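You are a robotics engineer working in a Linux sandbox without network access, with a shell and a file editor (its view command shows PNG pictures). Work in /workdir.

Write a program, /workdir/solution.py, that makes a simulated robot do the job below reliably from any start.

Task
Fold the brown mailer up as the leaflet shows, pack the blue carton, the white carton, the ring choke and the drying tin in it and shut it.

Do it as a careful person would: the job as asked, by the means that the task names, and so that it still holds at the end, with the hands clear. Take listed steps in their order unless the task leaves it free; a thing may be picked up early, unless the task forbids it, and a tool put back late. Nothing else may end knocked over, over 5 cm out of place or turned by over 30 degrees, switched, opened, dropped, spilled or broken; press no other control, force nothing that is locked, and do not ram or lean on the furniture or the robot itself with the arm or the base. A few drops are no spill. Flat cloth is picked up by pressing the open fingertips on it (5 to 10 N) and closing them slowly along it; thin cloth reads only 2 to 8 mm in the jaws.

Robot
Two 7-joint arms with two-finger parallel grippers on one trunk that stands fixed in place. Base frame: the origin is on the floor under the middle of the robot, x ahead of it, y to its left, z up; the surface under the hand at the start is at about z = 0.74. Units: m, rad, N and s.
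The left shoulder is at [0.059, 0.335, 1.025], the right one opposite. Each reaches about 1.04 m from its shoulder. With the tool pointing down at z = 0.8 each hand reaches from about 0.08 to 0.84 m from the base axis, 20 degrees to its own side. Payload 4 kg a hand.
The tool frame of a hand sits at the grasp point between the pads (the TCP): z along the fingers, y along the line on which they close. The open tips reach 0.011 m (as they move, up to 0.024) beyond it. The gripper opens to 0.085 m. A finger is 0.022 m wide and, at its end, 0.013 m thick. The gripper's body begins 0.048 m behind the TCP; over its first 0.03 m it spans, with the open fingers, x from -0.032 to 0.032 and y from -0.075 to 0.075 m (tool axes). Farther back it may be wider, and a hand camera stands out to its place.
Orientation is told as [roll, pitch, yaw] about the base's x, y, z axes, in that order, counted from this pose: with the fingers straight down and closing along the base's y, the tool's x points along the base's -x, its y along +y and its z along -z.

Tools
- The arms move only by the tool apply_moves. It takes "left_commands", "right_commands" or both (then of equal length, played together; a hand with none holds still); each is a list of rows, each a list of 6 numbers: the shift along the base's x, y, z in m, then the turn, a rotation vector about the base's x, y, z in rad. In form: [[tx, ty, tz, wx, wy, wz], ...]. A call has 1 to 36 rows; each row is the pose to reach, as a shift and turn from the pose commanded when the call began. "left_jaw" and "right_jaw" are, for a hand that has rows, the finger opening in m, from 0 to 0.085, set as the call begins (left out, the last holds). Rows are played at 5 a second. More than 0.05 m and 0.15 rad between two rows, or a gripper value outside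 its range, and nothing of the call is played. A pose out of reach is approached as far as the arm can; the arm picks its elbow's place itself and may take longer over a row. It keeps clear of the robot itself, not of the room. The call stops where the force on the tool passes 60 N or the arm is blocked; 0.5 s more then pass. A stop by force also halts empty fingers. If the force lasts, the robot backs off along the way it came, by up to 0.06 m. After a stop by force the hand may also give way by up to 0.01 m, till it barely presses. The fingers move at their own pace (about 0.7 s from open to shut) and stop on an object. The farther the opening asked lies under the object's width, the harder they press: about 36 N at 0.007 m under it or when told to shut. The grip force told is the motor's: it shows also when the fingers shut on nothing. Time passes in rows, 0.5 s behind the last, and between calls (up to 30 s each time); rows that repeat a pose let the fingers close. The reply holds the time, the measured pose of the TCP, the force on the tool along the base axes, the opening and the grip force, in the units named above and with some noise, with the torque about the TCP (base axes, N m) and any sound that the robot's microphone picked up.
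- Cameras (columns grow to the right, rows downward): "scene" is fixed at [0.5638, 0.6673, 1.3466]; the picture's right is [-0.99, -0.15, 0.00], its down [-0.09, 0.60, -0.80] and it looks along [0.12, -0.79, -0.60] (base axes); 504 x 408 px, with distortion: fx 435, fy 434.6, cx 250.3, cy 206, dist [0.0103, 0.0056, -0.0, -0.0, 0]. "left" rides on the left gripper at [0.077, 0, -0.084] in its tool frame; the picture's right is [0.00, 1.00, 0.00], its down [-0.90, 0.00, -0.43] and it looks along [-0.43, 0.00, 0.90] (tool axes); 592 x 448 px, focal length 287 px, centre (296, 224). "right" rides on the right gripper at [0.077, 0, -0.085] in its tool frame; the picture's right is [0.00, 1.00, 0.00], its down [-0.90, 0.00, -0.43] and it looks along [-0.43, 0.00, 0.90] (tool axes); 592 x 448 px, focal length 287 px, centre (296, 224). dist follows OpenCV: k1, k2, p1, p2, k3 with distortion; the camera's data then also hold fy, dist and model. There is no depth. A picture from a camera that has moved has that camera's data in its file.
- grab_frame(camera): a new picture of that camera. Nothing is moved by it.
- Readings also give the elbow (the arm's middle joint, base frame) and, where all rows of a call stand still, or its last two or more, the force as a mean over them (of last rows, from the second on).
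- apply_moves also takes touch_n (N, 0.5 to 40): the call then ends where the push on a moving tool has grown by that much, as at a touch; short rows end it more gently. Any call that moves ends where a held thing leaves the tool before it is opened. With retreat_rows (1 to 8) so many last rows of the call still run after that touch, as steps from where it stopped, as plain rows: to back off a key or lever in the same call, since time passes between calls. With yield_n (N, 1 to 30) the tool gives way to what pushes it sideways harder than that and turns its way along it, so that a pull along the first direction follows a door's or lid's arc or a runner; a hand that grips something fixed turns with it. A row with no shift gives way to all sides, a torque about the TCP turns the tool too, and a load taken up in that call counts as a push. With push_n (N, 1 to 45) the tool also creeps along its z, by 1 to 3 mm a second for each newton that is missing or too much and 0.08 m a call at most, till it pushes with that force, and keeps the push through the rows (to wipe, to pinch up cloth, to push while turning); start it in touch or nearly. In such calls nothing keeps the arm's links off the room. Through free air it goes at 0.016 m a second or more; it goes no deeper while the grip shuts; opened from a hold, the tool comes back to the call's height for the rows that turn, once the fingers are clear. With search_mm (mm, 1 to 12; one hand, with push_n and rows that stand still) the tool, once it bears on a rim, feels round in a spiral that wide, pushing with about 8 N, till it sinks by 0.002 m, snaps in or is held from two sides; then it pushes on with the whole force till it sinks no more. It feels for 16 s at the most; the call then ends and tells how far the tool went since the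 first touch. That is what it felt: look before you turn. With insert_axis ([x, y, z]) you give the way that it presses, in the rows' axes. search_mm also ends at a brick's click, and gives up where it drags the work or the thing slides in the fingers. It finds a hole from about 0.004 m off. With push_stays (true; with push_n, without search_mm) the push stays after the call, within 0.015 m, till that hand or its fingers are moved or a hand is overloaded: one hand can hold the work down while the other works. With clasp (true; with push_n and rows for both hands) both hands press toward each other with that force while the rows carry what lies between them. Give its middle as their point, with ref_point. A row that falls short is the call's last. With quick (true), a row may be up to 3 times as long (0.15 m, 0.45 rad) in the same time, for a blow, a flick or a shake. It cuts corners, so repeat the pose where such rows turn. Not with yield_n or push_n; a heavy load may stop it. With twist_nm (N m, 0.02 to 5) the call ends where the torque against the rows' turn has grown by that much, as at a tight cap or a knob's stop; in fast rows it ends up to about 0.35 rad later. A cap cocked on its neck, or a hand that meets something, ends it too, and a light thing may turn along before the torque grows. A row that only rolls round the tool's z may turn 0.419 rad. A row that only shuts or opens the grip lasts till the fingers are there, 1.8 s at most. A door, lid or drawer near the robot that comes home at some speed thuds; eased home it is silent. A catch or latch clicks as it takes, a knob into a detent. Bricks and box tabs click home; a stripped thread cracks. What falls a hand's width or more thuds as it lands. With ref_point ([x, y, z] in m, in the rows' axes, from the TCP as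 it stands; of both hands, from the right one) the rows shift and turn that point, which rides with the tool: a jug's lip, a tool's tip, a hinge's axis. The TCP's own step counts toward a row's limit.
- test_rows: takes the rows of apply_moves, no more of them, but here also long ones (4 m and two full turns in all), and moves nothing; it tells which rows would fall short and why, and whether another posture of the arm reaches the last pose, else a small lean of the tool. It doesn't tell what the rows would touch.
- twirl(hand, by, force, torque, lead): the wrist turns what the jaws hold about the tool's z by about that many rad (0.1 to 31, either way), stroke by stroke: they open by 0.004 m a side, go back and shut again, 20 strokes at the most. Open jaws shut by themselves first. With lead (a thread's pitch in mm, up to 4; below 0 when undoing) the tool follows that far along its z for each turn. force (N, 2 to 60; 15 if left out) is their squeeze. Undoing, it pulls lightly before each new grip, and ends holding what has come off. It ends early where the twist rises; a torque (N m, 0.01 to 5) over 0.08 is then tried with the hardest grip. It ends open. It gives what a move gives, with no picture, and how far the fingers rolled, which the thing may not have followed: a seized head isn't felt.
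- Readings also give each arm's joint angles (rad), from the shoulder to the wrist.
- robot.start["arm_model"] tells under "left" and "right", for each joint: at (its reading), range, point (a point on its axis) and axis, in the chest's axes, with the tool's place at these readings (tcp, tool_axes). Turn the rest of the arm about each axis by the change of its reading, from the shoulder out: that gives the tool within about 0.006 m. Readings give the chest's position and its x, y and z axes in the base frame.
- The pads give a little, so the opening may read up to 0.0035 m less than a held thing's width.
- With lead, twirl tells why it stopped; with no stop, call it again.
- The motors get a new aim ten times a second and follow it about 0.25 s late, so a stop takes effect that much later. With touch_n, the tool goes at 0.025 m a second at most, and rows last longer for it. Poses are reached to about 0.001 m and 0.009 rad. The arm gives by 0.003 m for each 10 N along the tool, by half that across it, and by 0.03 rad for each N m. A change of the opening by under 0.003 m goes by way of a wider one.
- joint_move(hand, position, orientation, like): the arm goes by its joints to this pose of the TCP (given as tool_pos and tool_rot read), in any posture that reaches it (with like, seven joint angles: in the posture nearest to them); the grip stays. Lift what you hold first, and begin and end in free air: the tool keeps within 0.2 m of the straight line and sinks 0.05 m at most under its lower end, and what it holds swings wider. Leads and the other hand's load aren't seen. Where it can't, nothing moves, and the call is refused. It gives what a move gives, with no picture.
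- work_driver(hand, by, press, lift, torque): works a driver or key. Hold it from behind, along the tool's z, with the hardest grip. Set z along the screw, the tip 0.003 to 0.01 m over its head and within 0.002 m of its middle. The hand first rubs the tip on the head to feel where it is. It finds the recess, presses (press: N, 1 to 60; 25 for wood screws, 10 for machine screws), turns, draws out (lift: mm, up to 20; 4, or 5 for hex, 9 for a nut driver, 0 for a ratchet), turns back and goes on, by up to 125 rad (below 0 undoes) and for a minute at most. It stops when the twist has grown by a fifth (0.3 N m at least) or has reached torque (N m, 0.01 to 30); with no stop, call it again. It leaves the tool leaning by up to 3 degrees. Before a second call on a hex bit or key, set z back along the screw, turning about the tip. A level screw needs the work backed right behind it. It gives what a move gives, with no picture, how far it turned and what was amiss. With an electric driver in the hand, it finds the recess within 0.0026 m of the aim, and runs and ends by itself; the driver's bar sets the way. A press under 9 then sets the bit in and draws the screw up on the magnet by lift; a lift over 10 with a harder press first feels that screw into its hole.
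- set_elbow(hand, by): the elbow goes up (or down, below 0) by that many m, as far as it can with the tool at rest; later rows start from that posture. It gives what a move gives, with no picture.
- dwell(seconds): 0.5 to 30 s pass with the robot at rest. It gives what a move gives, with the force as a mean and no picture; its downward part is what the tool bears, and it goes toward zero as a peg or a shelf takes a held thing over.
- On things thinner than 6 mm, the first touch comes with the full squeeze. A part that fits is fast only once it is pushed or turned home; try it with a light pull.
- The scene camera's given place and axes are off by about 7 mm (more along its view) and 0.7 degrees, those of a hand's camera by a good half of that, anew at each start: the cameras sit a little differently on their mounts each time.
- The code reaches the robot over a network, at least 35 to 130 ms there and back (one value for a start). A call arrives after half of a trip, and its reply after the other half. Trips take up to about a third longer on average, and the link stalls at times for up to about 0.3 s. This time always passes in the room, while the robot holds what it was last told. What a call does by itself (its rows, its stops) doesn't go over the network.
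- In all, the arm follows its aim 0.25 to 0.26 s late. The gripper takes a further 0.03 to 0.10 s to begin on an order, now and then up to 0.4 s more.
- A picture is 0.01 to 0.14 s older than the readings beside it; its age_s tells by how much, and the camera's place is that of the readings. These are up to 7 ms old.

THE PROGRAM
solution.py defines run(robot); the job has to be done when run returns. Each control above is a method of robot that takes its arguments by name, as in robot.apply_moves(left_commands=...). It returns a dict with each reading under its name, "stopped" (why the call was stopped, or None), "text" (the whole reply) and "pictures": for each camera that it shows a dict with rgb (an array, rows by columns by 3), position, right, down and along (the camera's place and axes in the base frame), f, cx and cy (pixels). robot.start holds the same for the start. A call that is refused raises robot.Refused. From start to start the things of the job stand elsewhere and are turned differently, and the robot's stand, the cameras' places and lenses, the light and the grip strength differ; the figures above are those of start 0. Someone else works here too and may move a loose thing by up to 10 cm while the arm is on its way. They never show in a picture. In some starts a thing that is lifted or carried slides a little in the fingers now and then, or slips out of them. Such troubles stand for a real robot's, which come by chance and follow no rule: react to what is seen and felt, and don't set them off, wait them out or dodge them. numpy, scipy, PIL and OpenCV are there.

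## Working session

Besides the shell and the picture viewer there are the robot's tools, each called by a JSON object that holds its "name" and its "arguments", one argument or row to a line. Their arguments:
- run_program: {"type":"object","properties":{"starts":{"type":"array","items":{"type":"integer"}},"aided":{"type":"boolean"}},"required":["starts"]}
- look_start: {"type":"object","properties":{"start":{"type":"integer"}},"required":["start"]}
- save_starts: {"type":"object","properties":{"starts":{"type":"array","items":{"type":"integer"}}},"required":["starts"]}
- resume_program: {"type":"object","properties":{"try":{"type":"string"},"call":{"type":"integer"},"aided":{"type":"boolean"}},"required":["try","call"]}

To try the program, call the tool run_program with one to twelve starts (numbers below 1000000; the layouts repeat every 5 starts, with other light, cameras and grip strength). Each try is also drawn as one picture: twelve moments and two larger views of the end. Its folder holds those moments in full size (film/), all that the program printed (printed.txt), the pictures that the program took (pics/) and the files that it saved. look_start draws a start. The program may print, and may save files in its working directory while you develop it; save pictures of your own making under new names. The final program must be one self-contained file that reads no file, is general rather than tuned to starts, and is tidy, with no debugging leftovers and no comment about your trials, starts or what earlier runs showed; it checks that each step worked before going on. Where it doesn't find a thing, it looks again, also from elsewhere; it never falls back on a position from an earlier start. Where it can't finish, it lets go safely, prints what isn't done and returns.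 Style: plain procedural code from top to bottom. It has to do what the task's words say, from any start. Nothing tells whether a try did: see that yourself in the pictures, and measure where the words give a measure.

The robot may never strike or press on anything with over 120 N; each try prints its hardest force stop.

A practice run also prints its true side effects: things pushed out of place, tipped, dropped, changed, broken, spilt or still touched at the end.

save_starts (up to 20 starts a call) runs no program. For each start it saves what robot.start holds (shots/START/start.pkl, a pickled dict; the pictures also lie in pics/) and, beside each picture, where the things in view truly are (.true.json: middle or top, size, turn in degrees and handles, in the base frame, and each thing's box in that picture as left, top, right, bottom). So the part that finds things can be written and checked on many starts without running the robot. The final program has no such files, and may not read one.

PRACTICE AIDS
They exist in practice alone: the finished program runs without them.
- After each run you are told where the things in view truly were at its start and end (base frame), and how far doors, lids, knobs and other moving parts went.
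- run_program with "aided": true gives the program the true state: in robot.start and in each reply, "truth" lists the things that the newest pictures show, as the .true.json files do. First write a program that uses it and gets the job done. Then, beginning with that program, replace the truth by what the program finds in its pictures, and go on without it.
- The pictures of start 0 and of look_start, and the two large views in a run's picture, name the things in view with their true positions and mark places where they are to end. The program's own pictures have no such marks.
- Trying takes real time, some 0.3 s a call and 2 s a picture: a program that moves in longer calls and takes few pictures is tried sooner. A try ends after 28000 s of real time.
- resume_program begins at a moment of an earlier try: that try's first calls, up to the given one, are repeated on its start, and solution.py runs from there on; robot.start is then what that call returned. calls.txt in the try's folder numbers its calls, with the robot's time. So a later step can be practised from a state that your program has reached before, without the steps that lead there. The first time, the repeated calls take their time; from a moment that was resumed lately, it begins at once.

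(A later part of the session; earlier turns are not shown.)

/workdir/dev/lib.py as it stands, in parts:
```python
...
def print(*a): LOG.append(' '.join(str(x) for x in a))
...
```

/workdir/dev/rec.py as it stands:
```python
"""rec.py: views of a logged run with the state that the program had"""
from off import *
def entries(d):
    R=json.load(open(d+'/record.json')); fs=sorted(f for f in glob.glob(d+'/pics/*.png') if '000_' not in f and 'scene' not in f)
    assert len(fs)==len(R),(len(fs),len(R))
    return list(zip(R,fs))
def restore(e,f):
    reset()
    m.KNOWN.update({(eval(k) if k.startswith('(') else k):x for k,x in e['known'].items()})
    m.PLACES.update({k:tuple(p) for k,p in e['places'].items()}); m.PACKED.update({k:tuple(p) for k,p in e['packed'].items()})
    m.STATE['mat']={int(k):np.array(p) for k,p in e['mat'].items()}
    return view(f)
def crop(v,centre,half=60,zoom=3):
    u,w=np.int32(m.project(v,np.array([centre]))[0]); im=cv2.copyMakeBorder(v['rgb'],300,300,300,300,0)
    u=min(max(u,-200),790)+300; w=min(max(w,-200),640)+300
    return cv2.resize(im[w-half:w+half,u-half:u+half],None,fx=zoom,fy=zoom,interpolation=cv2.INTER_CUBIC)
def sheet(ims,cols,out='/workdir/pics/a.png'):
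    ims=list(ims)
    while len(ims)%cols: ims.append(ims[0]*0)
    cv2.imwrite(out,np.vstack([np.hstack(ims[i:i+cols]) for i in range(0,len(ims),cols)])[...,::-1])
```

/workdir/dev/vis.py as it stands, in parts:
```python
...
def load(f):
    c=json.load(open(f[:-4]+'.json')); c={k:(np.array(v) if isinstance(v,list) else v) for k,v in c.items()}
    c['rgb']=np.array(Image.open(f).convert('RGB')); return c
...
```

```bash
cd /workdir && cp clean_047.py solution.py; f(){ grep -A$3 -m1 "$2" runs/053_start$1/log.txt | grep -v "^LOOK\|^STEP" | sed 's/ | .*//' | cut -c1-150; echo; }; f 76 "DROP stand drying" 20; f 79 "DROP at.*ring" 16;  f 81 "DROP stand ring" 14; f 83 "DROP at.*ring" 50; grep "DROP\|PACKED" runs/053_start80/log.txt | cut -c1-150
```

```text
DROP stand drying tin [44, -234, 16] yaw 133.0 tilt 90
Trying to pack the drying tin: (stood).
  see [480] drying tin 0.67 [541, 74, 2]  [-57.9 305.6   0. ] tilt 90 z [0.733, 0.78]
  see [483] drying tin 0.62 [545, 74, 179]  [-54.4 306.4   0. ] tilt 90 z [0.733, 0.78]
  see [483] drying tin 0.79 [597, -230, 133] (34, 20, 34) [-1.6  1.8 -0. ] tilt 90 z [0.733, 0.78]
  see [486] drying tin 0.63 [600, -234, 41] (34, 20, 34) [ 1.4 -2.1  0. ] tilt 90 z [0.733, 0.78]
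  see [489] drying tin 0.58 [602, -234, 42] (34, 20, 34) [ 3.2 -1.6  0. ] tilt 90 z [0.733, 0.78]
Trying to pack the drying tin: the drying tin does not lie as it did.
  see [496] drying tin 0.67 [541, 73, 0]  [-58.2 305.5   0. ] tilt 90 z [0.733, 0.78]
  see [496] drying tin 0.59 [549, 25, 2] (34, 20, 34) [-50.3 257.4   0. ] tilt 90 z [0.733, 0.78]
  see [499] drying tin 0.63 [544, 74, -1]  [-55.  306.4   0. ] tilt 90 z [0.733, 0.78]
  see [499] drying tin 0.79 [598, -230, 136] (34, 20, 34) [-0.6  1.9  0. ] tilt 90 z [0.733, 0.78]
  see [502] drying tin 0.59 [603, -234, 135] (34, 20, 34) [ 3.6 -2.5  0. ] tilt 90 z [0.733, 0.78]
Trying to pack the drying tin: the drying tin does not lie as it did.
  see [509] drying tin 0.67 [540, 74, 1]  [-58.7 305.7   0. ] tilt 90 z [0.733, 0.78]

DROP at v=99 tilt -0 ring choke [-25, 149, 11] yaw 130.0 tilt 180
Trying to pack the ring choke: (dropped).
  see [391] ring choke 0.84 [532, 149, 0]  [0.8 2.2 0. ] tilt 180 z [0.74, 0.76]
  see [394] ring choke 0.86 [532, 149, 39]  [0.6 1.8 0. ] tilt 180 z [0.74, 0.76]
  see [394] drying tin 0.88 [756, -323, 54]  [ 2.5 -0.7 -0. ]
Trying to pack the ring choke: the ring choke does not lie as it did.
  see [404] ring choke 0.84 [532, 149, 0]  [0.5 2.2 0. ] tilt 180 z [0.74, 0.76]
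  see [407] ring choke 0.86 [532, 148, 31]  [0.5 1.5 0. ] tilt 180 z [0.74, 0.76]
  see [407] drying tin 0.87 [756, -323, 59]  [ 1.9 -0.9  0. ]
Trying to pack the ring choke: the ring choke does not lie as it did.
  see [417] ring choke 0.83 [532, 150, -4]  [0.8 2.5 0. ] tilt 180 z [0.74, 0.76]

DROP stand ring choke [10, 247, 19] yaw 61.0 tilt 96
Trying to pack the ring choke: (stood).
   !368 limit left 4
   !369 limit left 4
  see [373] ring choke 0.59 [573, 29, 1]  [ -18.6 -210.1   -0. ] tilt 96 z [0.738, 0.78]
  see [376] ring choke 0.80 [595, 240, 59] (40, 20, 40) [ 2.5  1.5 -0. ] tilt 96 z [0.738, 0.78]
  see [376] ring choke 0.60 [565, 35, 2]  [ -26.5 -204.4   -0. ] tilt 96 z [0.738, 0.78]
  see [376] drying tin 0.85 [796, -296, 104]  [ 2.7 -1.2 -0. ]
  see [379] ring choke 0.85 [598, 235, 24]  [ 6.2 -4.  -0. ] tilt 96 z [0.738, 0.78]
Trying to pack the ring choke: the ring choke does not lie as it did.
   !381 apply_moves  left hand out of reach, approached as far as the arm can: row 4 (row 4: joint 6 at its end (1 is at the shoulder); short by 0.011
   !381 limit left 6

DROP at v=121 tilt -0 ring choke [194, 1842, -720] yaw 179.0 tilt 88
Trying to pack the ring choke: (dropped).
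  see [400] drying tin 0.84 [774, -232, 91]  [ 1.7 -1.  -0. ]
   !404 apply_moves [0.3072, -0.5515, 1.2861]
  see [411] ring choke 0.65 [522, 93, 182] (40, 20, 40) 
  see [415] ring choke 0.68 [522, 93, 179] (40, 20, 40) 
  see [418] ring choke 0.66 [522, 99, 24]  
Trying to pack the ring choke: the ring choke is not in the box.
  see [425] ring choke 0.56 [552, 46, 18]  
  see [428] drying tin 0.81 [774, -231, 101]  [ 2.2 -0.3 -0. ]
  see [434] ring choke 0.55 [552, 47, 39]  
  see [437] ring choke 0.63 [522, 93, 183] (40, 20, 40) 
Trying to pack the ring choke: no hand can get at the ring choke.
   !439 apply_moves [0.3059, -0.5203, 1.3096]
   !442 set_elbow  right hand out of reach, approached as far as the arm can: row 1
   !442 set_elbow [0.3116, -0.458, 1.3374]
  see [445] drying tin 0.85 [774, -231, 104]  [ 1.9  0.2 -0. ]
  see [456] ring choke 0.56 [541, 59, -1]  
  see [460] ring choke 0.55 [541, 59, 50]  
PACKED ring choke [-13.0, 58.0] -1 (40, 40, 20) true not shown
  see [466] drying tin 0.91 [773, -231, 111]  [ 1.2  0.  -0. ]
[469] 1000s picked drying tin
   !473 set_elbow  right hand out of reach, approached as far as the arm can: row 1
   !473 set_elbow [0.3514, -0.3517, 1.3319]
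   !474 apply_moves [0.3266, -0.5292, 1.2852]
   !475 set_elbow  right hand out of reach, approached as far as the arm can: row 1
   !475 set_elbow [0.3266, -0.5292, 1.2852]
   !476 set_elbow  right hand out of reach, approached as far as the arm can: row 1
   !476 set_elbow [0.3266, -0.5292, 1.2852]
   !477 apply_moves stopped in row 4 (right hand): the arm was blocked (upper arm on something outside); the commanded pose is now the measured one th
   !477 apply_moves [0.283, -0.6424, 1.1934]
   !478 set_elbow stopped (right hand): the arm was blocked (upper arm on something outside); the commanded pose is now the measured one right hand ou
   !478 set_elbow [0.2843, -0.6427, 1.195]
   !479 set_elbow stopped (right hand): the arm was blocked (upper arm on something outside); the commanded pose is now the measured one right hand ou
   !479 set_elbow [0.2828, -0.6438, 1.1964]
   !480 apply_moves stopped in row 2 (right hand): the arm was blocked (upper arm on something outside); the commanded pose is now the measured one th
   !480 apply_moves [0.2816, -0.6453, 1.1963]
   !481 set_elbow stopped (right hand): the arm was blocked (upper arm on something outside); the commanded pose is now the measured one right hand ou
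   !481 set_elbow [0.2803, -0.6448, 1.1961]
   !482 apply_moves stopped in row 2 (right hand): the arm was blocked; the commanded pose is now the measured one the right upper arm leant on someth
   !482 apply_moves [0.2769, -0.6478, 1.1964]
   !483 set_elbow stopped (right hand): the arm was blocked (upper arm on something outside); the commanded pose is now the measured one right hand ou
   !483 set_elbow [0.2848, -0.6418, 1.2005]

DROP at v=102 tilt -0 blue carton [5, -145, 10] yaw -2.0 tilt 180
DROP at v=98 tilt -0 blue carton [4, -122, 17] yaw 180.0 tilt 90
PACKED blue carton [3.0, -56.0] -1 (56, 36, 22) true [3, -57, 13] yaw 180.0 tilt 180
DROP stand white carton [34, 238, 27] yaw 115.0 tilt 90
DROP at v=82 tilt 0 white carton [3, 45, 13] yaw -180.0 tilt 180
PACKED white carton [6.0, 57.0] -2 (56, 36, 22) true [5, 57, 13] yaw 177.0 tilt 180
DROP stand ring choke [29, 237, 18] yaw 41.0 tilt 95
DROP at v=98 tilt -0 ring choke [-19, 94, 70] yaw -18.0 tilt 3
PACKED ring choke [-7.0, 73.0] 1 (40, 40, 20) true [-19, 94, 70] yaw -18.0 tilt 3
DROP stand drying tin [36, -230, 16] yaw 139.0 tilt 90
PACKED drying tin [28.0, 2.0] 13 (34, 34, 20) true [27, 1, 12] yaw -168.0 tilt 0
```

```bash
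cd /workdir && python3 - <<'E'
import glob,re,json,numpy as np
for f in sorted(glob.glob('runs/0[45]*/log.txt')):
    L=open(f).read().split('\n')
    for i,l in enumerate(L):
        if 'slipped' in l:
            name=re.search(r'the (\w+ \w+) slipped',l).group(1)
            pk=[x for x in L[:i] if 'picked' in x][-1]; st=[x for x in L[max(0,i-4):i] if 'left the tool' in x]
            try: R=json.load(open(f.replace('log.txt','record.json')))
            except: R=[]
            c=int(re.search(r'\[(\d+)\]',pk).group(1)); t=next((e['truth'][name] for e in R if e['call']>c+1 and name in e['truth']),None)
            print(f[5:18],name,re.search(r'[lr] \[.*?\]',pk).group(0),[re.search(r'row \d+',s).group(0) for s in st],t and (t['centre'],t['tilt']))
E
grep -h "slipped" runs/047*/printed.txt
```

```text
043_start21/l ring choke l [558, 285, 749] ['row 5'] ([0.565, 0.29, 0.75], 0)
043_start21/l white carton l [188, 243, 8] ['row 35'] ([0.624, 0.261, 0.751], 0)
044_start29/l white carton l [113, 328, 9] ['row 17'] ([0.586, 0.252, 0.751], 0)
046_start38/l ring choke l [52, 368, 7] ['row 11'] ([0.557, 0.307, 0.75], 0)
053_start74/l blue carton r [110, -282, 8] ['row 18'] ([0.603, -0.282, 0.751], 0)
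053_start74/l drying tin r [109, -283, 8] ['row 12'] ([0.615, -0.294, 0.75], 0)
053_start75/l drying tin r [53, -225, 8] ['row 10'] ([0.635, -0.237, 0.75], 0)
Trying to pack the blue carton: the blue carton slipped out of the fingers.
Trying to pack the blue carton: the blue carton slipped out of the fingers.
Trying to pack the ring choke: the ring choke slipped out of the fingers.
Trying to pack the blue carton: the blue carton slipped out of the fingers.
Trying to pack the drying tin: the drying tin slipped out of the fingers.
Trying to pack the blue carton: the blue carton slipped out of the fingers.
Trying to pack the blue carton: the blue carton slipped out of the fingers.
```

```bash
cd /workdir && f(){ grep -B$3 -A$4 -m1 "$2" runs/053_start$1/log.txt | grep -v "^LOOK\|^STEP" | sed 's/ | [LBRF][A-Z]*=.*//' | cut -c1-170; echo; }; f 74 "fingers missed" 6 6; f 78 "fingers missed" 7 16;  f 79 "fingers missed" 9 5; grep -B12 -A3 "stands at -3" runs/053_start81/log.txt | cut -c1-260; grep -h "LOOK.* L=9\|LOOK.* L=8" runs/05[23]*/log.txt runs/046*/log.txt | grep -o " L=.*TF=[0-9()]*" | tr '\n' ';'
```

```text
  see [271] blue carton 0.97 [604, -281, 130]  [ 0.7  0.6 -0.5]
  see [271] white carton 0.95 [668, 294, 95]  [ 3.1  0.2 -0.1]
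  see [271] ring choke 0.87 [597, 333, 14]  [ 2.3  0.8 -0. ]
  see [271] drying tin 0.86 [755, -322, 58]  [ 1.2 -0.3  0. ]
  see [274] blue carton 0.96 [603, -282, 130]  [ 0.5  0.2 -0.1]
[277] 603s picked blue carton | r [47, -274, 7] F[-0.4, 0.3, 0.0] w26.1 e-0.30
Trying to pack the blue carton: the fingers missed the blue carton.
  see [287] blue carton 0.95 [570, -224, 130]  [0.4 1.7 0.4]
  see [287] white carton 0.96 [667, 294, 95]  [ 2.4  0.1 -0.4]
  see [287] ring choke 0.89 [597, 333, 33]  [ 2.1  0.6 -0. ]
  see [287] drying tin 0.88 [756, -322, 54]  [ 1.7  0.2 -0. ]

  see [227] blue carton 0.95 [572, -131, 3]  [ 0.6 -0.3 -0.8]
  see [230] blue carton 0.96 [571, -130, 5]  [0.3 1.1 1.1]
  see [230] white carton 0.96 [839, 248, 122]  [ 3.5 -0.4 -0. ]
  see [230] ring choke 0.88 [613, 370, 23]  [ 0.9 -0.4 -0. ]
  see [230] drying tin 0.85 [774, -230, 108]  [ 2.5  0.5 -0. ]
  see [233] blue carton 0.97 [572, -131, 4]  [ 0.8 -0.4 -0.3]
[236] 527s picked blue carton | r [5, -134, 6] F[0.7, 0.1, 0.4] w46.1 e-0.41
Trying to pack the blue carton: the fingers missed the blue carton.
  see [243] blue carton 0.97 [660, -149, 7]  [ 1.5 -0.5 -1.2]
  see [246] blue carton 0.96 [660, -147, 7]  [ 1.1  0.8 -0.8]
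  see [246] white carton 0.96 [839, 247, 123]  [ 3.8 -0.8  0.8]
  see [246] ring choke 0.89 [613, 369, 50]  [ 1.  -0.9 -0. ]
  see [246] drying tin 0.85 [774, -231, 105]  [ 1.9  0.1 -0. ]
  see [249] blue carton 0.95 [659, -147, 7]  [ 0.3  0.7 -0.5]
   !251 apply_moves stopped in row 9 (right hand): the force on the tool changed by as much as was asked; the commanded pose now lies on the row's lin
Trying to pack the blue carton: a finger met something on its way to the blue carton.
  see [258] blue carton 0.97 [660, -148, 7]  [ 1.3 -0.  -1.1]
  see [261] blue carton 0.96 [660, -147, 6]  [ 1.1  0.6 -1.6]
  see [261] white carton 0.96 [839, 247, 122]  [ 3.9 -1.2 -0.2]
  see [261] ring choke 0.89 [613, 369, 1]  [ 1.  -0.8 -0. ]

  see [241] ring choke 0.87 [596, 334, 53]  [ 1.2  2.  -0. ]
  see [241] drying tin 0.86 [756, -322, 63]  [ 2.4 -0.5  0. ]
  see [244] blue carton 0.90 [595, -235, 131] (36, 22, 56) [  0.5   0.9 -88.9] tilt 90 z [0.74, 0.796]
[247] 560s picked blue carton | r [39, -234, 18] F[0.2, -0.1, 1.6] w35.9 e-0.37
   !249 apply_moves stopped in row 7 (right hand): the force on the tool changed by as much as was asked; the commanded pose now lies on the row's lin
[249] 566s down | r [102, -286, 21] F[-0.9, 0.3, 0.4] w35.9 e-0.20
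  see [253] blue carton 0.97 [665, -270, 71]  [ 0.1 -1.1 -0. ]
  see [256] blue carton 0.96 [665, -269, 71]  [-0.4 -0.4  0.2]
[259] 586s picked blue carton | r [108, -267, 7] F[-0.4, 0.9, -0.3] w26.1 e-0.24
Trying to pack the blue carton: the fingers missed the blue carton.
  see [269] blue carton 0.95 [604, -255, 71]  [ 0.5 -0.6  0.3]
  see [269] white carton 0.95 [667, 295, 95]  [2.1 1.4 0.5]
  see [269] white carton 0.61 [920, 153, 83]  [ 254.5 -141.1  -12.2]

[120] 299s ear done | FW=72.5 LBE=87.6 LFE=90.7 RBE=86.5 RFE=89.9 M[559, -4, 741] y0 t0
LOOK [127] 308s q=0.06 (559,-4,-0.4) [ 1.2  0.  -0.4] FW=72 BW=61 RFE=88 RBE=88(86)
STEP [127] crease_side [-1] 0
[130] 317s pinched | l [-67, 18, 25] F[0.8, -0.7, 0.9] w2.9 e0.29 | BW=62.0 FW=72.0 LBE=87.6 LFE=90.7 RBE=86.4 RFE=89.9 M[558, -5, 742] y-1 t0
[131] 318s pressed | l [-67, 18, 24] F[-0.6, -0.1, 3.9] w2.9 e0.29 | BW=62.5 FW=72.0 LBE=87.6 LFE=90.7 RBE=86.4 RFE=89.9 M[559, -5, 742] y-1 t0
   !133 apply_moves [0.362, -0.556, 1.2105]
[134] 323s rocked | l [-60, 26, 37] F[-0.5, -0.1, -0.2] w2.8 e0.37 | BW=63.8 FW=83.2 LBE=87.5 LFE=90.6 RFE=89.8 M[559, 4, 746] y0 t5
   !135 set_elbow  right hand out of reach, approached as far as the arm can: row 1
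   !135 set_elbow [0.4008, -0.4583, 1.2405]
[137] 328s flat | r [-2, -205, 13] F[-0.2, -0.1, 0.4] w0.0 e-0.44 | l [-58, 19, 27] F[-0.6, 1.0, 9.8] w2.8 e0.30 | BW=64.6 FW=87.7 LBE=87.5 LFE=90.6 RBE=86.3 RFE=89.8 M[561, -4, 741] y0 t0
[138] 333s creased | r [0, -79, 98] F[-0.3, 0.4, -0.7] w0.0 e-0.36 | l [-58, 19, 27] F[-0.7, 1.2, 10.0] w2.8 e0.30 | BW=64.6 FW=87.7 LBE=87.5 LFE=90.6 RBE=86.3 RFE=89.8 M[561, -4, 741] y0 t0
LOOK [146] 344s q=0.06 (563,-4,-0.7) [ 0.7 -0.3  0.3] FW=74 BW=64 ROW=-3 RWT=6(0) RIW=1(-0)
Trying to raise the right wall: the right outer wall stands at -3 degrees.
STEP [146] crease_side [-1] 1
LOOK [149] 350s q=0.06 (563,-4,-0.7) [ 0.9 -0.4  0.3] FW=73 BW=65 ROW=-4(1) RWT=8(0) RIW=4(-0)
  see [152] blue carton 0.95 [581, -363, 71]  [ 0.1 -0.5  1.3]
 L=90(91) TF=89(88); L=90(88) TF=89(91); L=90(91) TF=89(89); L=90(91) TF=89(88); L=90(91) TF=89(89); L=90(85) TF=89(94); L=90(91) TF=89; L=90 TF=89; L=90 TF=89; L=90 TF=89; L=90 TF=89; L=90 TF=89; L=90 TF=89;
```

```bash
cd /workdir && cat src/50_fold.py src/70_shut.py
```

```text
# ------------------------------------------------------- front and back wall

OVERHANG_U = -72        # where the table's edge lies under the blank while it is tipped


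def slide_blank(blank, goal):
    """Press a fingertip of each hand on a side panel and slide the blank along the table."""
    def press(frame, z):
        return {side: [frame @ tips((0, side * 185, z), side, back=15, opening=30)] for side in HAND}

    move_both(press(blank, 25), jaws={1: 30, -1: 30})
    move_both(press(blank, 1), step=6)
    move_both(press(between(blank, goal, 1.15), 1), step=3, rest=1)
    move_both(press(goal, 25))


def align_blank():
    """Bring the blank square to the table's edge, with its front wall sticking out over it."""
    for _ in range(7):
        goal = work_frame()
        if abs(KNOWN['x'] - goal[0, 3]) < 4 and abs(KNOWN['y']) < 10 and abs(KNOWN['yaw']) < 1.5:
            return
        slide_blank(mailer_frame(), goal)
        KNOWN.update(x=goal[0, 3], y=0, yaw=0)
        look_around({})
        clear_space()
    raise Trouble('the blank does not come to lie at the edge')


def fold_back_wall():
    """Tip the blank over the table's edge, take the lid between the left fingers and swing it over."""
    def hold(u, z):
        return blank @ tips((u, 0, z + 9), -1, back=55, opening=50)

    def lid(angle, v=80, hinge=BACK_HINGE, out=90):
        lag = turn('y', max(0, angle - 115) * 0.7, (187, 0, 1.5))
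        return blank @ turn('y', -angle, hinge) @ lag @ tips((187, v, 1.5), 1, out=out, spin=180, opening=20)

    align_blank()
    blank, edge, wall = mailer_frame(), (KNOWN['edge'] - KNOWN['x'], 0, 0), KNOWN['back wall']
    beside = blank @ tips((100, 230, 200), 1, out=30, spin=90)
    if wall < 25:
        go(-1, hold(-60, 60), hold(-108, 20), jaw=50)
        go(1, beside, lid(35 + wall / 2, 175, edge, 80), lid(20 + wall / 2, 175, edge, 80), jaw=50)
        go(-1, *[blank @ turn('y', -a, edge) @ np.linalg.inv(blank) @ hold(-108, 3) for a in (0, 8, 16, 25)], step=6, rest=1)
        note('tipped', -1)
        go(1, lid(20 + wall / 2, 120, edge, 80), lid(20 + wall / 2, 80, edge), step=20)
        set_jaw(1, 20)
        go(-1, hold(-108, 20), hold(-60, 50), hold(-10, 40), step=15)
    else:       # folded before, so the lid is off the table already
        go(1, beside, lid(wall, 175), lid(wall, 80), jaw=50, step=25)
        set_jaw(1, 20)
        go(-1, hold(-60, 60), hold(-10, 40), jaw=50)
    go(-1, hold(-10, 20), hold(-10, -3), step=6, rest=3)
    note('held', 1, -1)
    go(1, *[lid(x) for x in np.linspace(max(50, wall), 143, 12)], step=14, rest=3)
    note('lid', 1, -1)
    wait(15)
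    go(1, *[lid(a) for a in (130, 115, 100, 85, 80)], step=15)
    go(1, lid(80, 190), jaw=50)
    go(-1, hold(-10, 20), hold(-40, 50), blank @ tips((-60, -150, 110), -1, out=20, spin=45))


def fold_front_wall():
    """Hold the bottom down and lift the overhanging front wall from below."""
    def hold(u, z):
        return blank @ tips((u, 12, z + 4), -1, out=20, spin=90)

    def push(angle):
        return blank @ against(wall_frame(-1, angle), 38, -18, side=1, back=np.interp(angle, (20, 90), (65, 55)))

    if abs(KNOWN['x'] - work_frame()[0, 3]) > 10:
        align_blank()
    blank = mailer_frame()
    start = shift(0, 0, -22) @ push(0)
    go(1, blank @ tips((-120, 120, 90), 1, back=15), blank @ tips((-145, 40, 40), 1, back=45), shift(-40, 0, 0) @ start, jaw=0)
    go(-1, shift(0, -40, 0) @ hold(-25, 90), hold(-25, 12), jaw=0)
    go(-1, hold(-25, -7), step=4, rest=3)
    note('hold', -1)
    go(1, start, step=15)
    for a, b in ((0, 40), (40, 85)):
        go(1, *[push(x) for x in np.linspace(a, b, 6)], step=8, rest=3)
        note(f'front {b}', 1, -1)
    go(1, push(60), push(38), step=15)
    go(-1, hold(-25, 8), hold(15, 8), hold(15, -7), step=8, rest=3)
    note('hold', 1, -1)
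    for a, b in ((45, 85), (85, 135)):
        go(1, *[push(x) for x in np.linspace(a, b, 6)], step=8, rest=3)
        note(f'front {b}', 1, -1)
    wait(15)
    go(1, *[push(a) for a in (120, 100, 80, 60)], shift(-30, 0, 30) @ push(60), step=15)
    go(-1, shift(0, -40, 0) @ hold(15, 90))
    go(1, blank @ tips((-120, 120, 110), 1, back=15))


# ------------------------------------------------------- ears and side walls

# The angle at which a crease comes to rest, and the least that will do.
EAR = 88, 70


def wall_grip(side, wall, v, height=24, out=25, opening=0):
    """Tool pose that pinches the front wall, the fingertips height above its crease."""
    return turn('y', wall - 90, FRONT_HINGE) @ tips((-59, v, 1.5 + height), side, out=out, spin=90, opening=opening)


def pinch_front_wall(blank, side, wall):
    grip = blank @ wall_grip(side, wall, side * 20)
    go(side, blank @ tips((-50, side * 90, 130), side, out=20, spin=90), grip @ shift(0, 0, -60), jaw=30)
    go(side, grip, step=15)
    pinch(side, 'front wall')
    note('pinched', side)
    go(side, shift(0, 0, -3) @ grip, step=3, rest=3)
    note('pressed', side)


def fold_ear(blank, end, side, wall):
    """Push one ear round with a fingertip, well past square because it springs back."""
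    def push(angle):
        radius, height = np.interp(angle, (30, 100), (43, 31)), np.interp(angle, (30, 100), (17, 26))
        leaning = wall if end < 0 else np.interp(angle, (90, 130), (wall, min(wall, 64)))      # the push tilts the free wall
        return blank @ against(ear_frame(end, side, leaning, angle), radius, -height * side * end, side=side, out=50, back=15 * (end > 0), spin=180)

    start = shift(10 * end, 0, 0) @ push(0)
    go(side, shift(0, side * 70, 50) @ start, shift(0, side * 40, 0) @ start, jaw=0)
    go(side, start, step=20)
    for a, b in ((0, 90), (90, 162)):
        go(side, *[push(x) for x in np.linspace(a, b, 7)], step=10, rest=3)
        note(f'ear {b}', side, -side)
    wait(3)
    go(side, *[push(x) for x in (145, 125, 105, 90, 75, 65)], shift(0, side * 50, 20) @ push(65), step=20)
    note('ear done')


def fold_ears(side):
    box = mailer_frame()
    pinch_front_wall(box, -side, KNOWN['front wall'])
    for end, name in ENDS.items():
        if KNOWN[f'{HAND[side]} {name} ear'] < EAR[1]:
            fold_ear(box, end, side, KNOWN[f'{name} wall'])
    release_front_wall(-side)


def hold_front_wall_upright(box, side):
    pinch_front_wall(box, side, KNOWN['front wall'])
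    go(side, box @ shift(0, 0, -4) @ wall_grip(side, 88, side * 20), step=5, rest=3)


def crease_side(side):
    """Rock the blank in the other hand, slip a finger under the side flap and bend it up."""
    def push(angle):
        return blank @ against(side_frame(side, angle), 98, 0, side=side, out=50, spin=90)

    blank = mailer_frame()
    hold_front_wall_upright(blank, -side)
    held = STATE['aim'][-side]
    under = blank @ tips((0, side * 205, 13), side, out=50, spin=90)
    go(side, shift(0, side * 45, 90) @ under, shift(0, side * 40, 0) @ under, jaw=0)
    go(-side, blank @ turn('x', side * 10, (0, -side * 98, 0)) @ np.linalg.inv(blank) @ shift(0, 0, 3) @ held, step=8, rest=3)
    note('rocked', -side)
    go(side, under, step=15)
    go(-side, held, step=8, rest=3)
    note('flat', side, -side)
    go(side, *[push(a) for a in range(15, 106, 10)], step=15, rest=3)
    note('creased', side, -side)
    go(side, *[push(a) for a in (90, 70, 50, 35)], shift(0, side * 40, 10) @ push(35), step=25)
    release_front_wall(-side)


def ear_corner(wall):
    """How far from the middle and how high an ear's top corner is when its wall stands at this angle."""
    return np.array([59 + 54 * cos(wall) - 30 * sin(wall), 1.5 + 54 * sin(wall) + 30 * cos(wall)])


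def hold_walls_upright(box, side):
    """Press a finger on the corner of each ear and close: that draws the front and back walls in.

    The other hand's camera checks them; tell whether both stand square.
    """
    def lay(part, lift):
        """The hand's pose and opening when the walls have come this part of their way."""
        (back, high), (front, low) = (ear_corner(KNOWN[wall] + part * (87 - KNOWN[wall])) for wall in ('back wall', 'front wall'))
        tilt = turn('y', np.degrees((low - high) / (back + front)))
        pose = shift((back - front) / 2, 0, (high + low) / 2 + lift) @ tilt @ tips((0, side * 87, 10), side, out=86, spin=90, opening=back + front - inset)
        return box @ pose, back + front - inset

    inset = max(ear_corner(KNOWN['back wall'])[0] + ear_corner(KNOWN['front wall'])[0] - 85, 9)
    pose, opening = lay(0, 0)
    go(side, shift(0, side * 60, 60) @ pose, shift(0, 0, 8) @ pose, jaw=opening)
    go(side, shift(0, 0, -2) @ pose, step=3, rest=2)
    bear_down(side, 11, most=9)
    note('borne', side)
    lift = (STATE['aim'][side] - pose)[2, 3]
    for part in 0.25, 0.5, 0.75, 1:
        pose, opening = lay(part, lift)
        go(side, pose, step=3, jaw=opening, rest=2)
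        note(f'ears {opening:.0f}', side)
    spread = {'x': 2, 'y': 1, 'yaw': 0.5, 'front wall': 8, 'back wall': 8}
    seen = fit_mailer([take_view(-side)], {**KNOWN, 'front wall': 86, 'back wall': 86}, spread, (8, 8, 4, 4, 4, 2, 2, 2))
    note(f"seen {seen['back wall']:.1f} {seen['front wall']:.1f} {seen['x']:.1f} {seen['y']:.1f} {seen['yaw']:.1f}", side)
    return all(84.5 < seen[wall] < 92 for wall in ('front wall', 'back wall'))


def roll_side(box, side, again):
    """Raise the outer wall, roll the inner wall over it with one finger and pinch the two together."""
    def straddle(v, z, out, opening=45):
        """The tip of the inner finger's pad is at v, z."""
        middle = 0, side * (v + opening / 2 * cos(out)), z - opening / 2 * sin(out)
        return box @ tips(middle, side, out=out, back=20, spin=180, opening=opening)

    if again:       # the inner wall already points inward
        way = (175, 110, 50), (150, 78, 48), (134, 75, 48), (118, 75, 48), (100, 80, 45), (85, 82, 40), (70, 78, 30), (61, 70, 20)
    else:
        way = (225, 82, 50), (187, 55, 50), (167, 75, 50), (144, 88, 50), (118, 96, 48), (92, 97, 45), (74, 92, 38), (63, 79, 25)
    way = [straddle(*point) for point in (*way, (59, 63, 15), (58, 50, 8), (58, 34, 0), (60, 13, 0))]
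    go(side, *way[:2], jaw=45)
    go(side, *way[2:6], step=12)
    go(side, *way[6:], step=8, rest=2)
    note('rolled', side, -side)
    # A firm squeeze brings the tabs over their slots; a light one lets the pad drag them down.
    for v, z, opening in (71, 13, 32), (79, 13, 23), (85, 14, 16), (91, 15, 8):
        go(side, straddle(v, z, 0, opening), step=3, jaw=opening, rest=3)
    note('close', side, -side)
    set_jaw(side, 1)
    note('firm', side, -side)
    set_jaw(side, 8)
    go(side, straddle(91, 7, 0, 8), step=2, rest=4)
    note('drag', side, -side)
    go(side, straddle(91, 13, 0, 8), jaw=24, rest=3)
    go(side, straddle(60, 13, 0), step=15, jaw=45, rest=1)
    note('open', side, -side)
    go(side, *[straddle(*point) for point in ((58, 50, 8), (59, 79, 15), (70, 110, 25))], step=15)


def press_side(box, side):
    """Press on the rolled wall to drive its tabs home; tell whether it stands firm."""
    def press(z):
        return box @ tips((0, side * 93, z), side, back=20, spin=180)

    go(side, press(125))
    set_jaw(side, 0)
    go(side, press(70), step=15)
    go(side, press(47), step=2.5, rest=5)
    note('press', side, -side)
    firm = reading(side, 'force')[2] > 12 and bear_down(side, 35, most=8)
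    note('borne', side, -side)
    go(side, press(125))
    return firm


def lock_side(side):
    """Roll a side wall over its ears till the tabs click, while the other hand keeps the front and back walls upright."""
    box, hand = mailer_frame(), HAND[side]
    first = KNOWN[f'{HAND[-side]} outer wall'] < 80
    if not first:
        hold_front_wall_upright(box, -side)
    elif not hold_walls_upright(box, -side):
        rise(-side, 12)
        raise Trouble('the front and back walls do not stand square')
    clicks = STATE['clicks']
    for _ in range(3):
        roll_side(box, side, side in STATE['rolled'])
        STATE['rolled'].add(side)
        if not press_side(box, side) or STATE['clicks'] > clicks:
            break
    go(side, box @ tips((0, side * 240, 175), side, back=20, spin=180))
    if first:
        rise(-side, 12)
        withdraw(-side, 70)
    else:
        release_front_wall(-side)
    move({-side: [watch_pose(-side)]})
    take_posture(side, watch_pose(side), WATCH_POSTURE)


def release_front_wall(side):
    set_jaw(side, 30)
    withdraw(side, 80)
# ---------------------------------------------------------------- shutting

def lid_grip(side, along, v):
    """Tool pose that pinches the upright lid from above, the fingertips along mm from its crease."""
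    return tips((lid_frame(0) @ (along, v, 0, 1))[:3], side, out=12, spin=90)


def fold_wing(side):
    """One hand holds the top of the lid while a finger of the other pushes the wing round."""
    def push(angle):
        return box @ against(wing_frame(side, angle, lid_frame(0)), 35, -70 * side, side=side, out=65, spin=180)

    box = mailer_frame()
    grip = box @ lid_grip(-side, LID - 7, side * 40)
    go(side, box @ tips((20, side * 250, 150), side, out=40, spin=140), jaw=0)
    go(-side, box @ tips((-10, -side * 120, 260), -side, out=12, spin=90), grip @ shift(0, 0, -80), jaw=50)
    go(-side, grip, step=20)
    pinch(-side, 'lid')
    go(-side, shift(0, 0, -2.5) @ grip, step=3, rest=2)
    note('pinched', -side)
    start = shift(12, 0, 0) @ push(0)
    go(side, shift(0, side * 55, 10) @ start, start, step=25)
    for a, b in ((0, 90), (90, 157)):
        go(side, *[push(x) for x in np.linspace(a, b, 7)], step=10, rest=3)
        note(f'wing {b}', side, -side)
    wait(3)
    go(side, *[push(x) for x in (135, 115, 95, 75, 60)], shift(0, side * 60, 10) @ push(60), step=20)
    set_jaw(-side, 30)
    withdraw(-side, 80)
    go(-side, box @ tips((-10, -side * 150, 260), -side, out=12, spin=90))


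def crease_tuck(box, side):
    """Pinch the tuck, keep the lid upright with it and bend it over."""
    def grip(lid, tuck):
        crease = (lid_frame(0) @ (LID, 0, 0, 1))[:3]
        swing = lid_frame(lid) @ np.linalg.inv(lid_frame(0)) @ turn('y', -tuck, crease)
        return box @ swing @ lid_grip(side, LID + 11, 0)

    lid, tuck = KNOWN['lid'], KNOWN['tuck']
    go(side, box @ tips((-10, side * 150, 270), side, out=12, spin=90), grip(lid, tuck) @ shift(0, 0, -65), jaw=50)
    go(side, grip(lid, tuck), step=15)
    pinch(side, 'tuck')
    go(side, *[grip(a, tuck) for a in np.arange(lid, 0, -10)], *[grip(0, a) for a in np.linspace(tuck, 105, 12)], step=15, rest=2)
    note('tuck', side, -side)
    go(side, *[grip(0, a) for a in (90, 72, 55)], step=15)
    set_jaw(side, 30)
    withdraw(side, 65)
    note('tuck free')


def close_lid(box, side):
    """Push the lid half shut with one finger, turn the tuck in with the other and press the lid home."""
    def on_lid(lid, depth, lean, opening=48):
        """The far fingertip on the lid, depth mm behind the tuck's crease; lean is against the lid."""
        middle = lid_frame(lid) @ (LID - depth + opening / 2 * sin(lean), 10 * side, opening / 2 * cos(lean) - 1.5, 1)
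        return box @ tips(middle[:3], side, back=lid - 1 - lean, spin=90, opening=opening)

    def cradle(lid, tuck, radius=39, opening=48):
        """The same, with the near fingertip on the tuck."""
        lean = np.degrees(np.arccos((radius * sin(tuck) - 1.5 * cos(tuck) + 1.5) / opening))
        return on_lid(lid, opening * sin(lean) - radius * cos(tuck) - 1.5 * sin(tuck), lean)

    def lead(path, step=6, jaw=None):
        go(side, *path, step=step, jaw=jaw, rest=2)
        note('led', side, -side)
        if np.linalg.norm(reading(side, 'force')) > 9:
            raise Trouble('the lid does not follow the fingers')

    go(side, shift(-15, 0, 0) @ on_lid(0, -65, 0, 75), on_lid(-4, -50, 0, 75), jaw=75)
    go(side, on_lid(-4, 15, 0, 75), step=15)
    lead([on_lid(a, 15, 1.2 * a, 75) for a in range(0, 51, 10)], step=12)
    lead([cradle(50, 50)], jaw=48)
    lead([cradle(50, a) for a in (60, 70, 80)])
    lead([cradle(50, a) for a in (90, 100, 110, 117)])
    lead([cradle(a, 117) for a in (55, 60, 64, 68)])
    lead([on_lid(70, 44, 50), on_lid(75, 42, 65), on_lid(80, 40, 79)])
    go(side, *[on_lid(a, 40, a - 1) for a in (85, 90, 95)], step=5, rest=2)
    note('shut', side, -side)
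    wait(5)
    rise(side, 60)
    note('off')


def shut_lid():
    box = mailer_frame()
    hold_box(box, 1, 28)
    if KNOWN['tuck'] < 45 and KNOWN['lid'] + KNOWN['tuck'] < 90:
        crease_tuck(box, -1)
    close_lid(box, -1)
    release_box(1)
```

```bash
cd /workdir && grep -h " rocked" runs/0[45]*/log.txt | sed 's/.*rocked | \([lr]\) \(\[[^]]*\]\).* w\([0-9.]*\).* \(M.*\)/\1 \2 w\3 \4/' | awk '{print $1,$NF}' | sort | uniq -c; grep -h " rocked" runs/053*/log.txt | cut -c1-175 | sed 's/[LR][BF]E=[0-9.]* //g;s/R[A-Z]*=[0-9.]* //g'; grep -h "s shut" runs/05*/log.txt runs/046*/log.txt | sed 's/ e-*0\.[0-9]*//g' | cut -c1-150
```

```text
     20 l t10
      1 l t5
      1 l t8
     18 l t9
     28 r t10
      1 r t8
     11 r t9
[116] 288s rocked | l [-61, 25, 38] F[-0.5, 0.0, 1.5] w2.7 e0.40 | BW=64.5 FW=87.6 LOW=9.7 M[555, -9, 758] y-1 t10
[174] 397s rocked | r [-59, -25, 39] F[0.6, -1.8, 2.6] w2.8 e-0.39 | BW=88.6 FW=88.7 M[560, -12, 758] y-2 t9
[117] 289s rocked | l [-59, 26, 38] F[0.1, 0.4, 0.0] w2.5 e0.38 | BW=66.1 FW=87.5 LOW=9.1 M[551, -1, 758] y-1 t9
[173] 399s rocked | r [-60, -27, 38] F[-0.1, 0.4, 3.5] w3.0 e-0.39 | BW=90.2 FW=87.8 M[554, -7, 758] y-2 t10
[154] 375s rocked | l [-60, 26, 38] F[0.7, 0.1, 3.1] w2.9 e0.38 | BW=66.2 FW=87.7 LOW=9.9 M[553, 1, 758] y0 t10
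[206] 482s rocked | r [-60, -26, 39] F[1.2, -0.5, 3.8] w2.7 e-0.38 | BW=87.9 FW=88.5 M[554, -1, 759] y-1 t10
[106] 270s rocked | l [-60, 26, 37] F[0.4, -0.2, -0.1] w3.0 e0.41 | BW=66.1 FW=87.9 LOW=9.7 M[555, 3, 758] y-1 t10
[161] 376s rocked | r [-60, -26, 39] F[-0.3, 0.0, 2.8] w2.7 e-0.39 | BW=87.8 FW=88.5 M[556, -1, 759] y0 t10
[116] 288s rocked | l [-60, 25, 37] F[-0.2, -0.4, 2.6] w2.5 e0.38 | BW=66.4 FW=87.8 LOW=9.8 M[558, 9, 758] y1 t10
[169] 395s rocked | r [-60, -26, 39] F[0.0, -0.6, 1.6] w2.5 e-0.38 | BW=88.1 FW=88.3 M[561, 5, 758] y0 t10
[118] 299s rocked | l [-60, 28, 39] F[0.3, 0.5, 3.5] w3.2 e0.37 | BW=65.3 FW=87.8 LOW=9.4 M[555, 1, 758] y-1 t9
[174] 414s rocked | r [-60, -26, 39] F[0.4, 0.0, 1.8] w2.8 e-0.39 | BW=89.2 FW=88.2 M[555, -3, 758] y0 t10
[124] 316s rocked | l [-61, 26, 38] F[-0.2, 0.3, 3.2] w2.6 e0.41 | BW=63.2 FW=87.8 LOW=9.2 M[555, 2, 757] y-1 t9
[180] 426s rocked | r [-59, -26, 39] F[-0.2, -0.8, 3.9] w2.9 e-0.39 | BW=88.7 FW=88.2 M[559, -3, 758] y-1 t10
[134] 323s rocked | l [-60, 26, 37] F[-0.5, -0.1, -0.2] w2.8 e0.37 | BW=63.8 FW=83.2 M[559, 4, 746] y0 t5
[160] 375s rocked | l [-60, 26, 39] F[0.1, 0.5, 1.4] w2.9 e0.38 | BW=66.1 FW=87.9 LOW=9.2 M[563, -3, 759] y-1 t10
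[216] 482s rocked | r [-60, -26, 37] F[-0.5, 0.2, 0.5] w3.1 e-0.38 | BW=89.4 FW=88.8 M[566, -7, 758] y-2 t9
[113] 278s rocked | l [-60, 26, 38] F[0.2, 0.7, 2.4] w3.3 e0.41 | BW=61.9 FW=87.8 LOW=8.6 M[551, 4, 756] y-1 t9
[167] 381s rocked | r [-59, -26, 37] F[-0.7, 0.2, -0.2] w3.1 e-0.38 | BW=89.1 FW=88.5 M[554, 3, 758] y0 t10
[123] 302s rocked | l [-60, 25, 38] F[0.4, -0.5, 1.0] w2.9 e0.38 | BW=63.4 FW=87.7 LOW=9.1 M[553, 4, 757] y0 t9
[179] 408s rocked | r [-60, -26, 38] F[1.0, 0.1, 2.5] w2.8 e-0.38 | BW=88.6 FW=88.7 M[555, 1, 759] y1 t10
[503] 1099s shut | r [-38, -10, 59] F[0.0, -0.1, 4.8] w48.7 | l [-12, 101, 58] F[-4.0, 2.4, 31.2] w52.6 | FW=87.2 L=91.0 LBE=89.6 LFE=89.6 LIW=86.3 LL
[488] 1075s shut | r [-39, -8, 60] F[0.4, -0.3, 6.2] w48.8 | l [-12, 101, 57] F[-2.6, 1.2, 29.8] w52.5 | FW=86.8 L=88.7 LBE=89.6 LFE=89.6 LIW=85.4 LLW
[573] 1214s shut | r [-39, -9, 58] F[-0.5, -1.0, 4.9] w48.3 | l [-10, 102, 57] F[-1.0, 2.1, 28.5] w51.7 | FW=87.7 L=91.0 LBE=89.6 LFE=89.7 LIW=87.9 LL
[544] 1136s shut | r [-37, -11, 58] F[1.2, 0.2, 4.8] w48.6 | l [-11, 102, 57] F[-2.9, 2.1, 25.6] w51.0 | FW=87.8 L=91.0 LBE=90.0 LFE=90.0 LIW=85.7 LLW
[547] 1156s shut | r [-39, -9, 58] F[-1.2, -3.0, 5.6] w48.8 | l [-11, 102, 56] F[-3.3, 2.1, 26.4] w52.3 | FW=87.9 L=91.0 LBE=90.0 LFE=90.0 LIW=86.2 LL
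[598] 1268s shut | r [-37, -9, 63] F[-1.0, -2.5, 12.3] w49.5 | l [-11, 103, 56] F[-4.5, 4.8, 28.3] w49.7 | FW=87.4 L=85.3 LBE=90.0 LFE=90.1 LIW=85.9 L
[400] 886s shut | r [-39, -10, 58] F[0.2, -0.2, 6.2] w48.0 | l [-11, 101, 57] F[-1.6, 1.1, 28.8] w51.9 | FW=87.1 L=91.0 LBE=89.7 LFE=89.7 LIW=85.9 LLW
[349] 783s shut | r [-39, -9, 58] F[0.8, -2.0, 4.7] w48.4 | l [-11, 101, 57] F[-3.0, 0.3, 26.4] w53.3 | FW=87.1 L=91.0 LBE=89.9 LFE=90.0 LIW=86.2 LLW=
[368] 828s shut | r [-39, -11, 58] F[-1.3, 0.1, 5.7] w49.5 | l [-10, 101, 56] F[-2.7, 2.2, 32.7] w53.8 | FW=86.7 L=91.0 LBE=90.1 LFE=90.2 LIW=86.4 LLW
[346] 793s shut | r [-38, -10, 57] F[0.2, -0.3, 4.0] w48.2 | l [-11, 103, 56] F[-3.2, 2.3, 26.5] w52.4 | FW=87.2 L=91.0 LBE=90.0 LFE=90.0 LIW=85.9 LLW
[378] 847s shut | r [-38, -11, 57] F[1.1, -0.3, 5.8] w48.3 | l [-13, 101, 57] F[-2.8, 1.9, 26.8] w51.5 | FW=87.7 L=91.0 LBE=90.0 LFE=90.0 LIW=86.2 LLW
[358] 823s shut | r [-39, -10, 57] F[-1.0, -0.7, 6.3] w48.3 | l [-10, 102, 56] F[-1.5, 3.7, 26.9] w52.3 | FW=87.1 L=91.0 LBE=90.0 LFE=90.1 LIW=86.2 LL
[347] 808s shut | r [-40, -10, 58] F[-0.2, -1.0, 4.8] w48.6 | l [-12, 102, 57] F[-3.8, 1.1, 25.2] w52.6 | FW=87.4 L=91.0 LBE=89.6 LFE=89.6 LIW=86.3 LL
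```

```bash
cd /workdir && cat > /tmp/a.py <<'E'
import sys; sys.path.insert(0,'/workdir/dev')
from rec import *
ims=[]; ws=[]
for s,name,calls in ((79,'ring choke',(397,)),(76,'drying tin',(486,)),(81,'ring choke',(379,)),(77,'ring choke',None)):
    E=entries(f'runs/053_start{s}')
    for e,f in E if calls else E[-4:-3]:
        if not calls or e['call'] in calls:
            v=restore(e,f); t=e['truth'].get(name); print(s,e['call'],f,t and t['centre'])
            c=1000*np.array(t['centre']); ims.append(crop(v,c,75,2))
            v['rgb']=cv2.applyColorMap(np.uint8(np.clip((v['warmth']+0.1)/0.5,0,1)*255),cv2.COLORMAP_JET)[...,::-1].copy(); ws.append(crop(v,c,75,2))
sheet(ims+ws,len(ims))
E
python3 /tmp/a.py
```

```text
79 397 runs/053_start79/pics/441_left.png [0.531, 0.147, 0.75]
76 486 runs/053_start76/pics/535_right.png [0.599, -0.232, 0.757]
81 379 runs/053_start81/pics/426_left.png [0.592, 0.239, 0.759]
77 357 runs/053_start77/pics/398_left.png [0.547, 0.119, 0.759]
```

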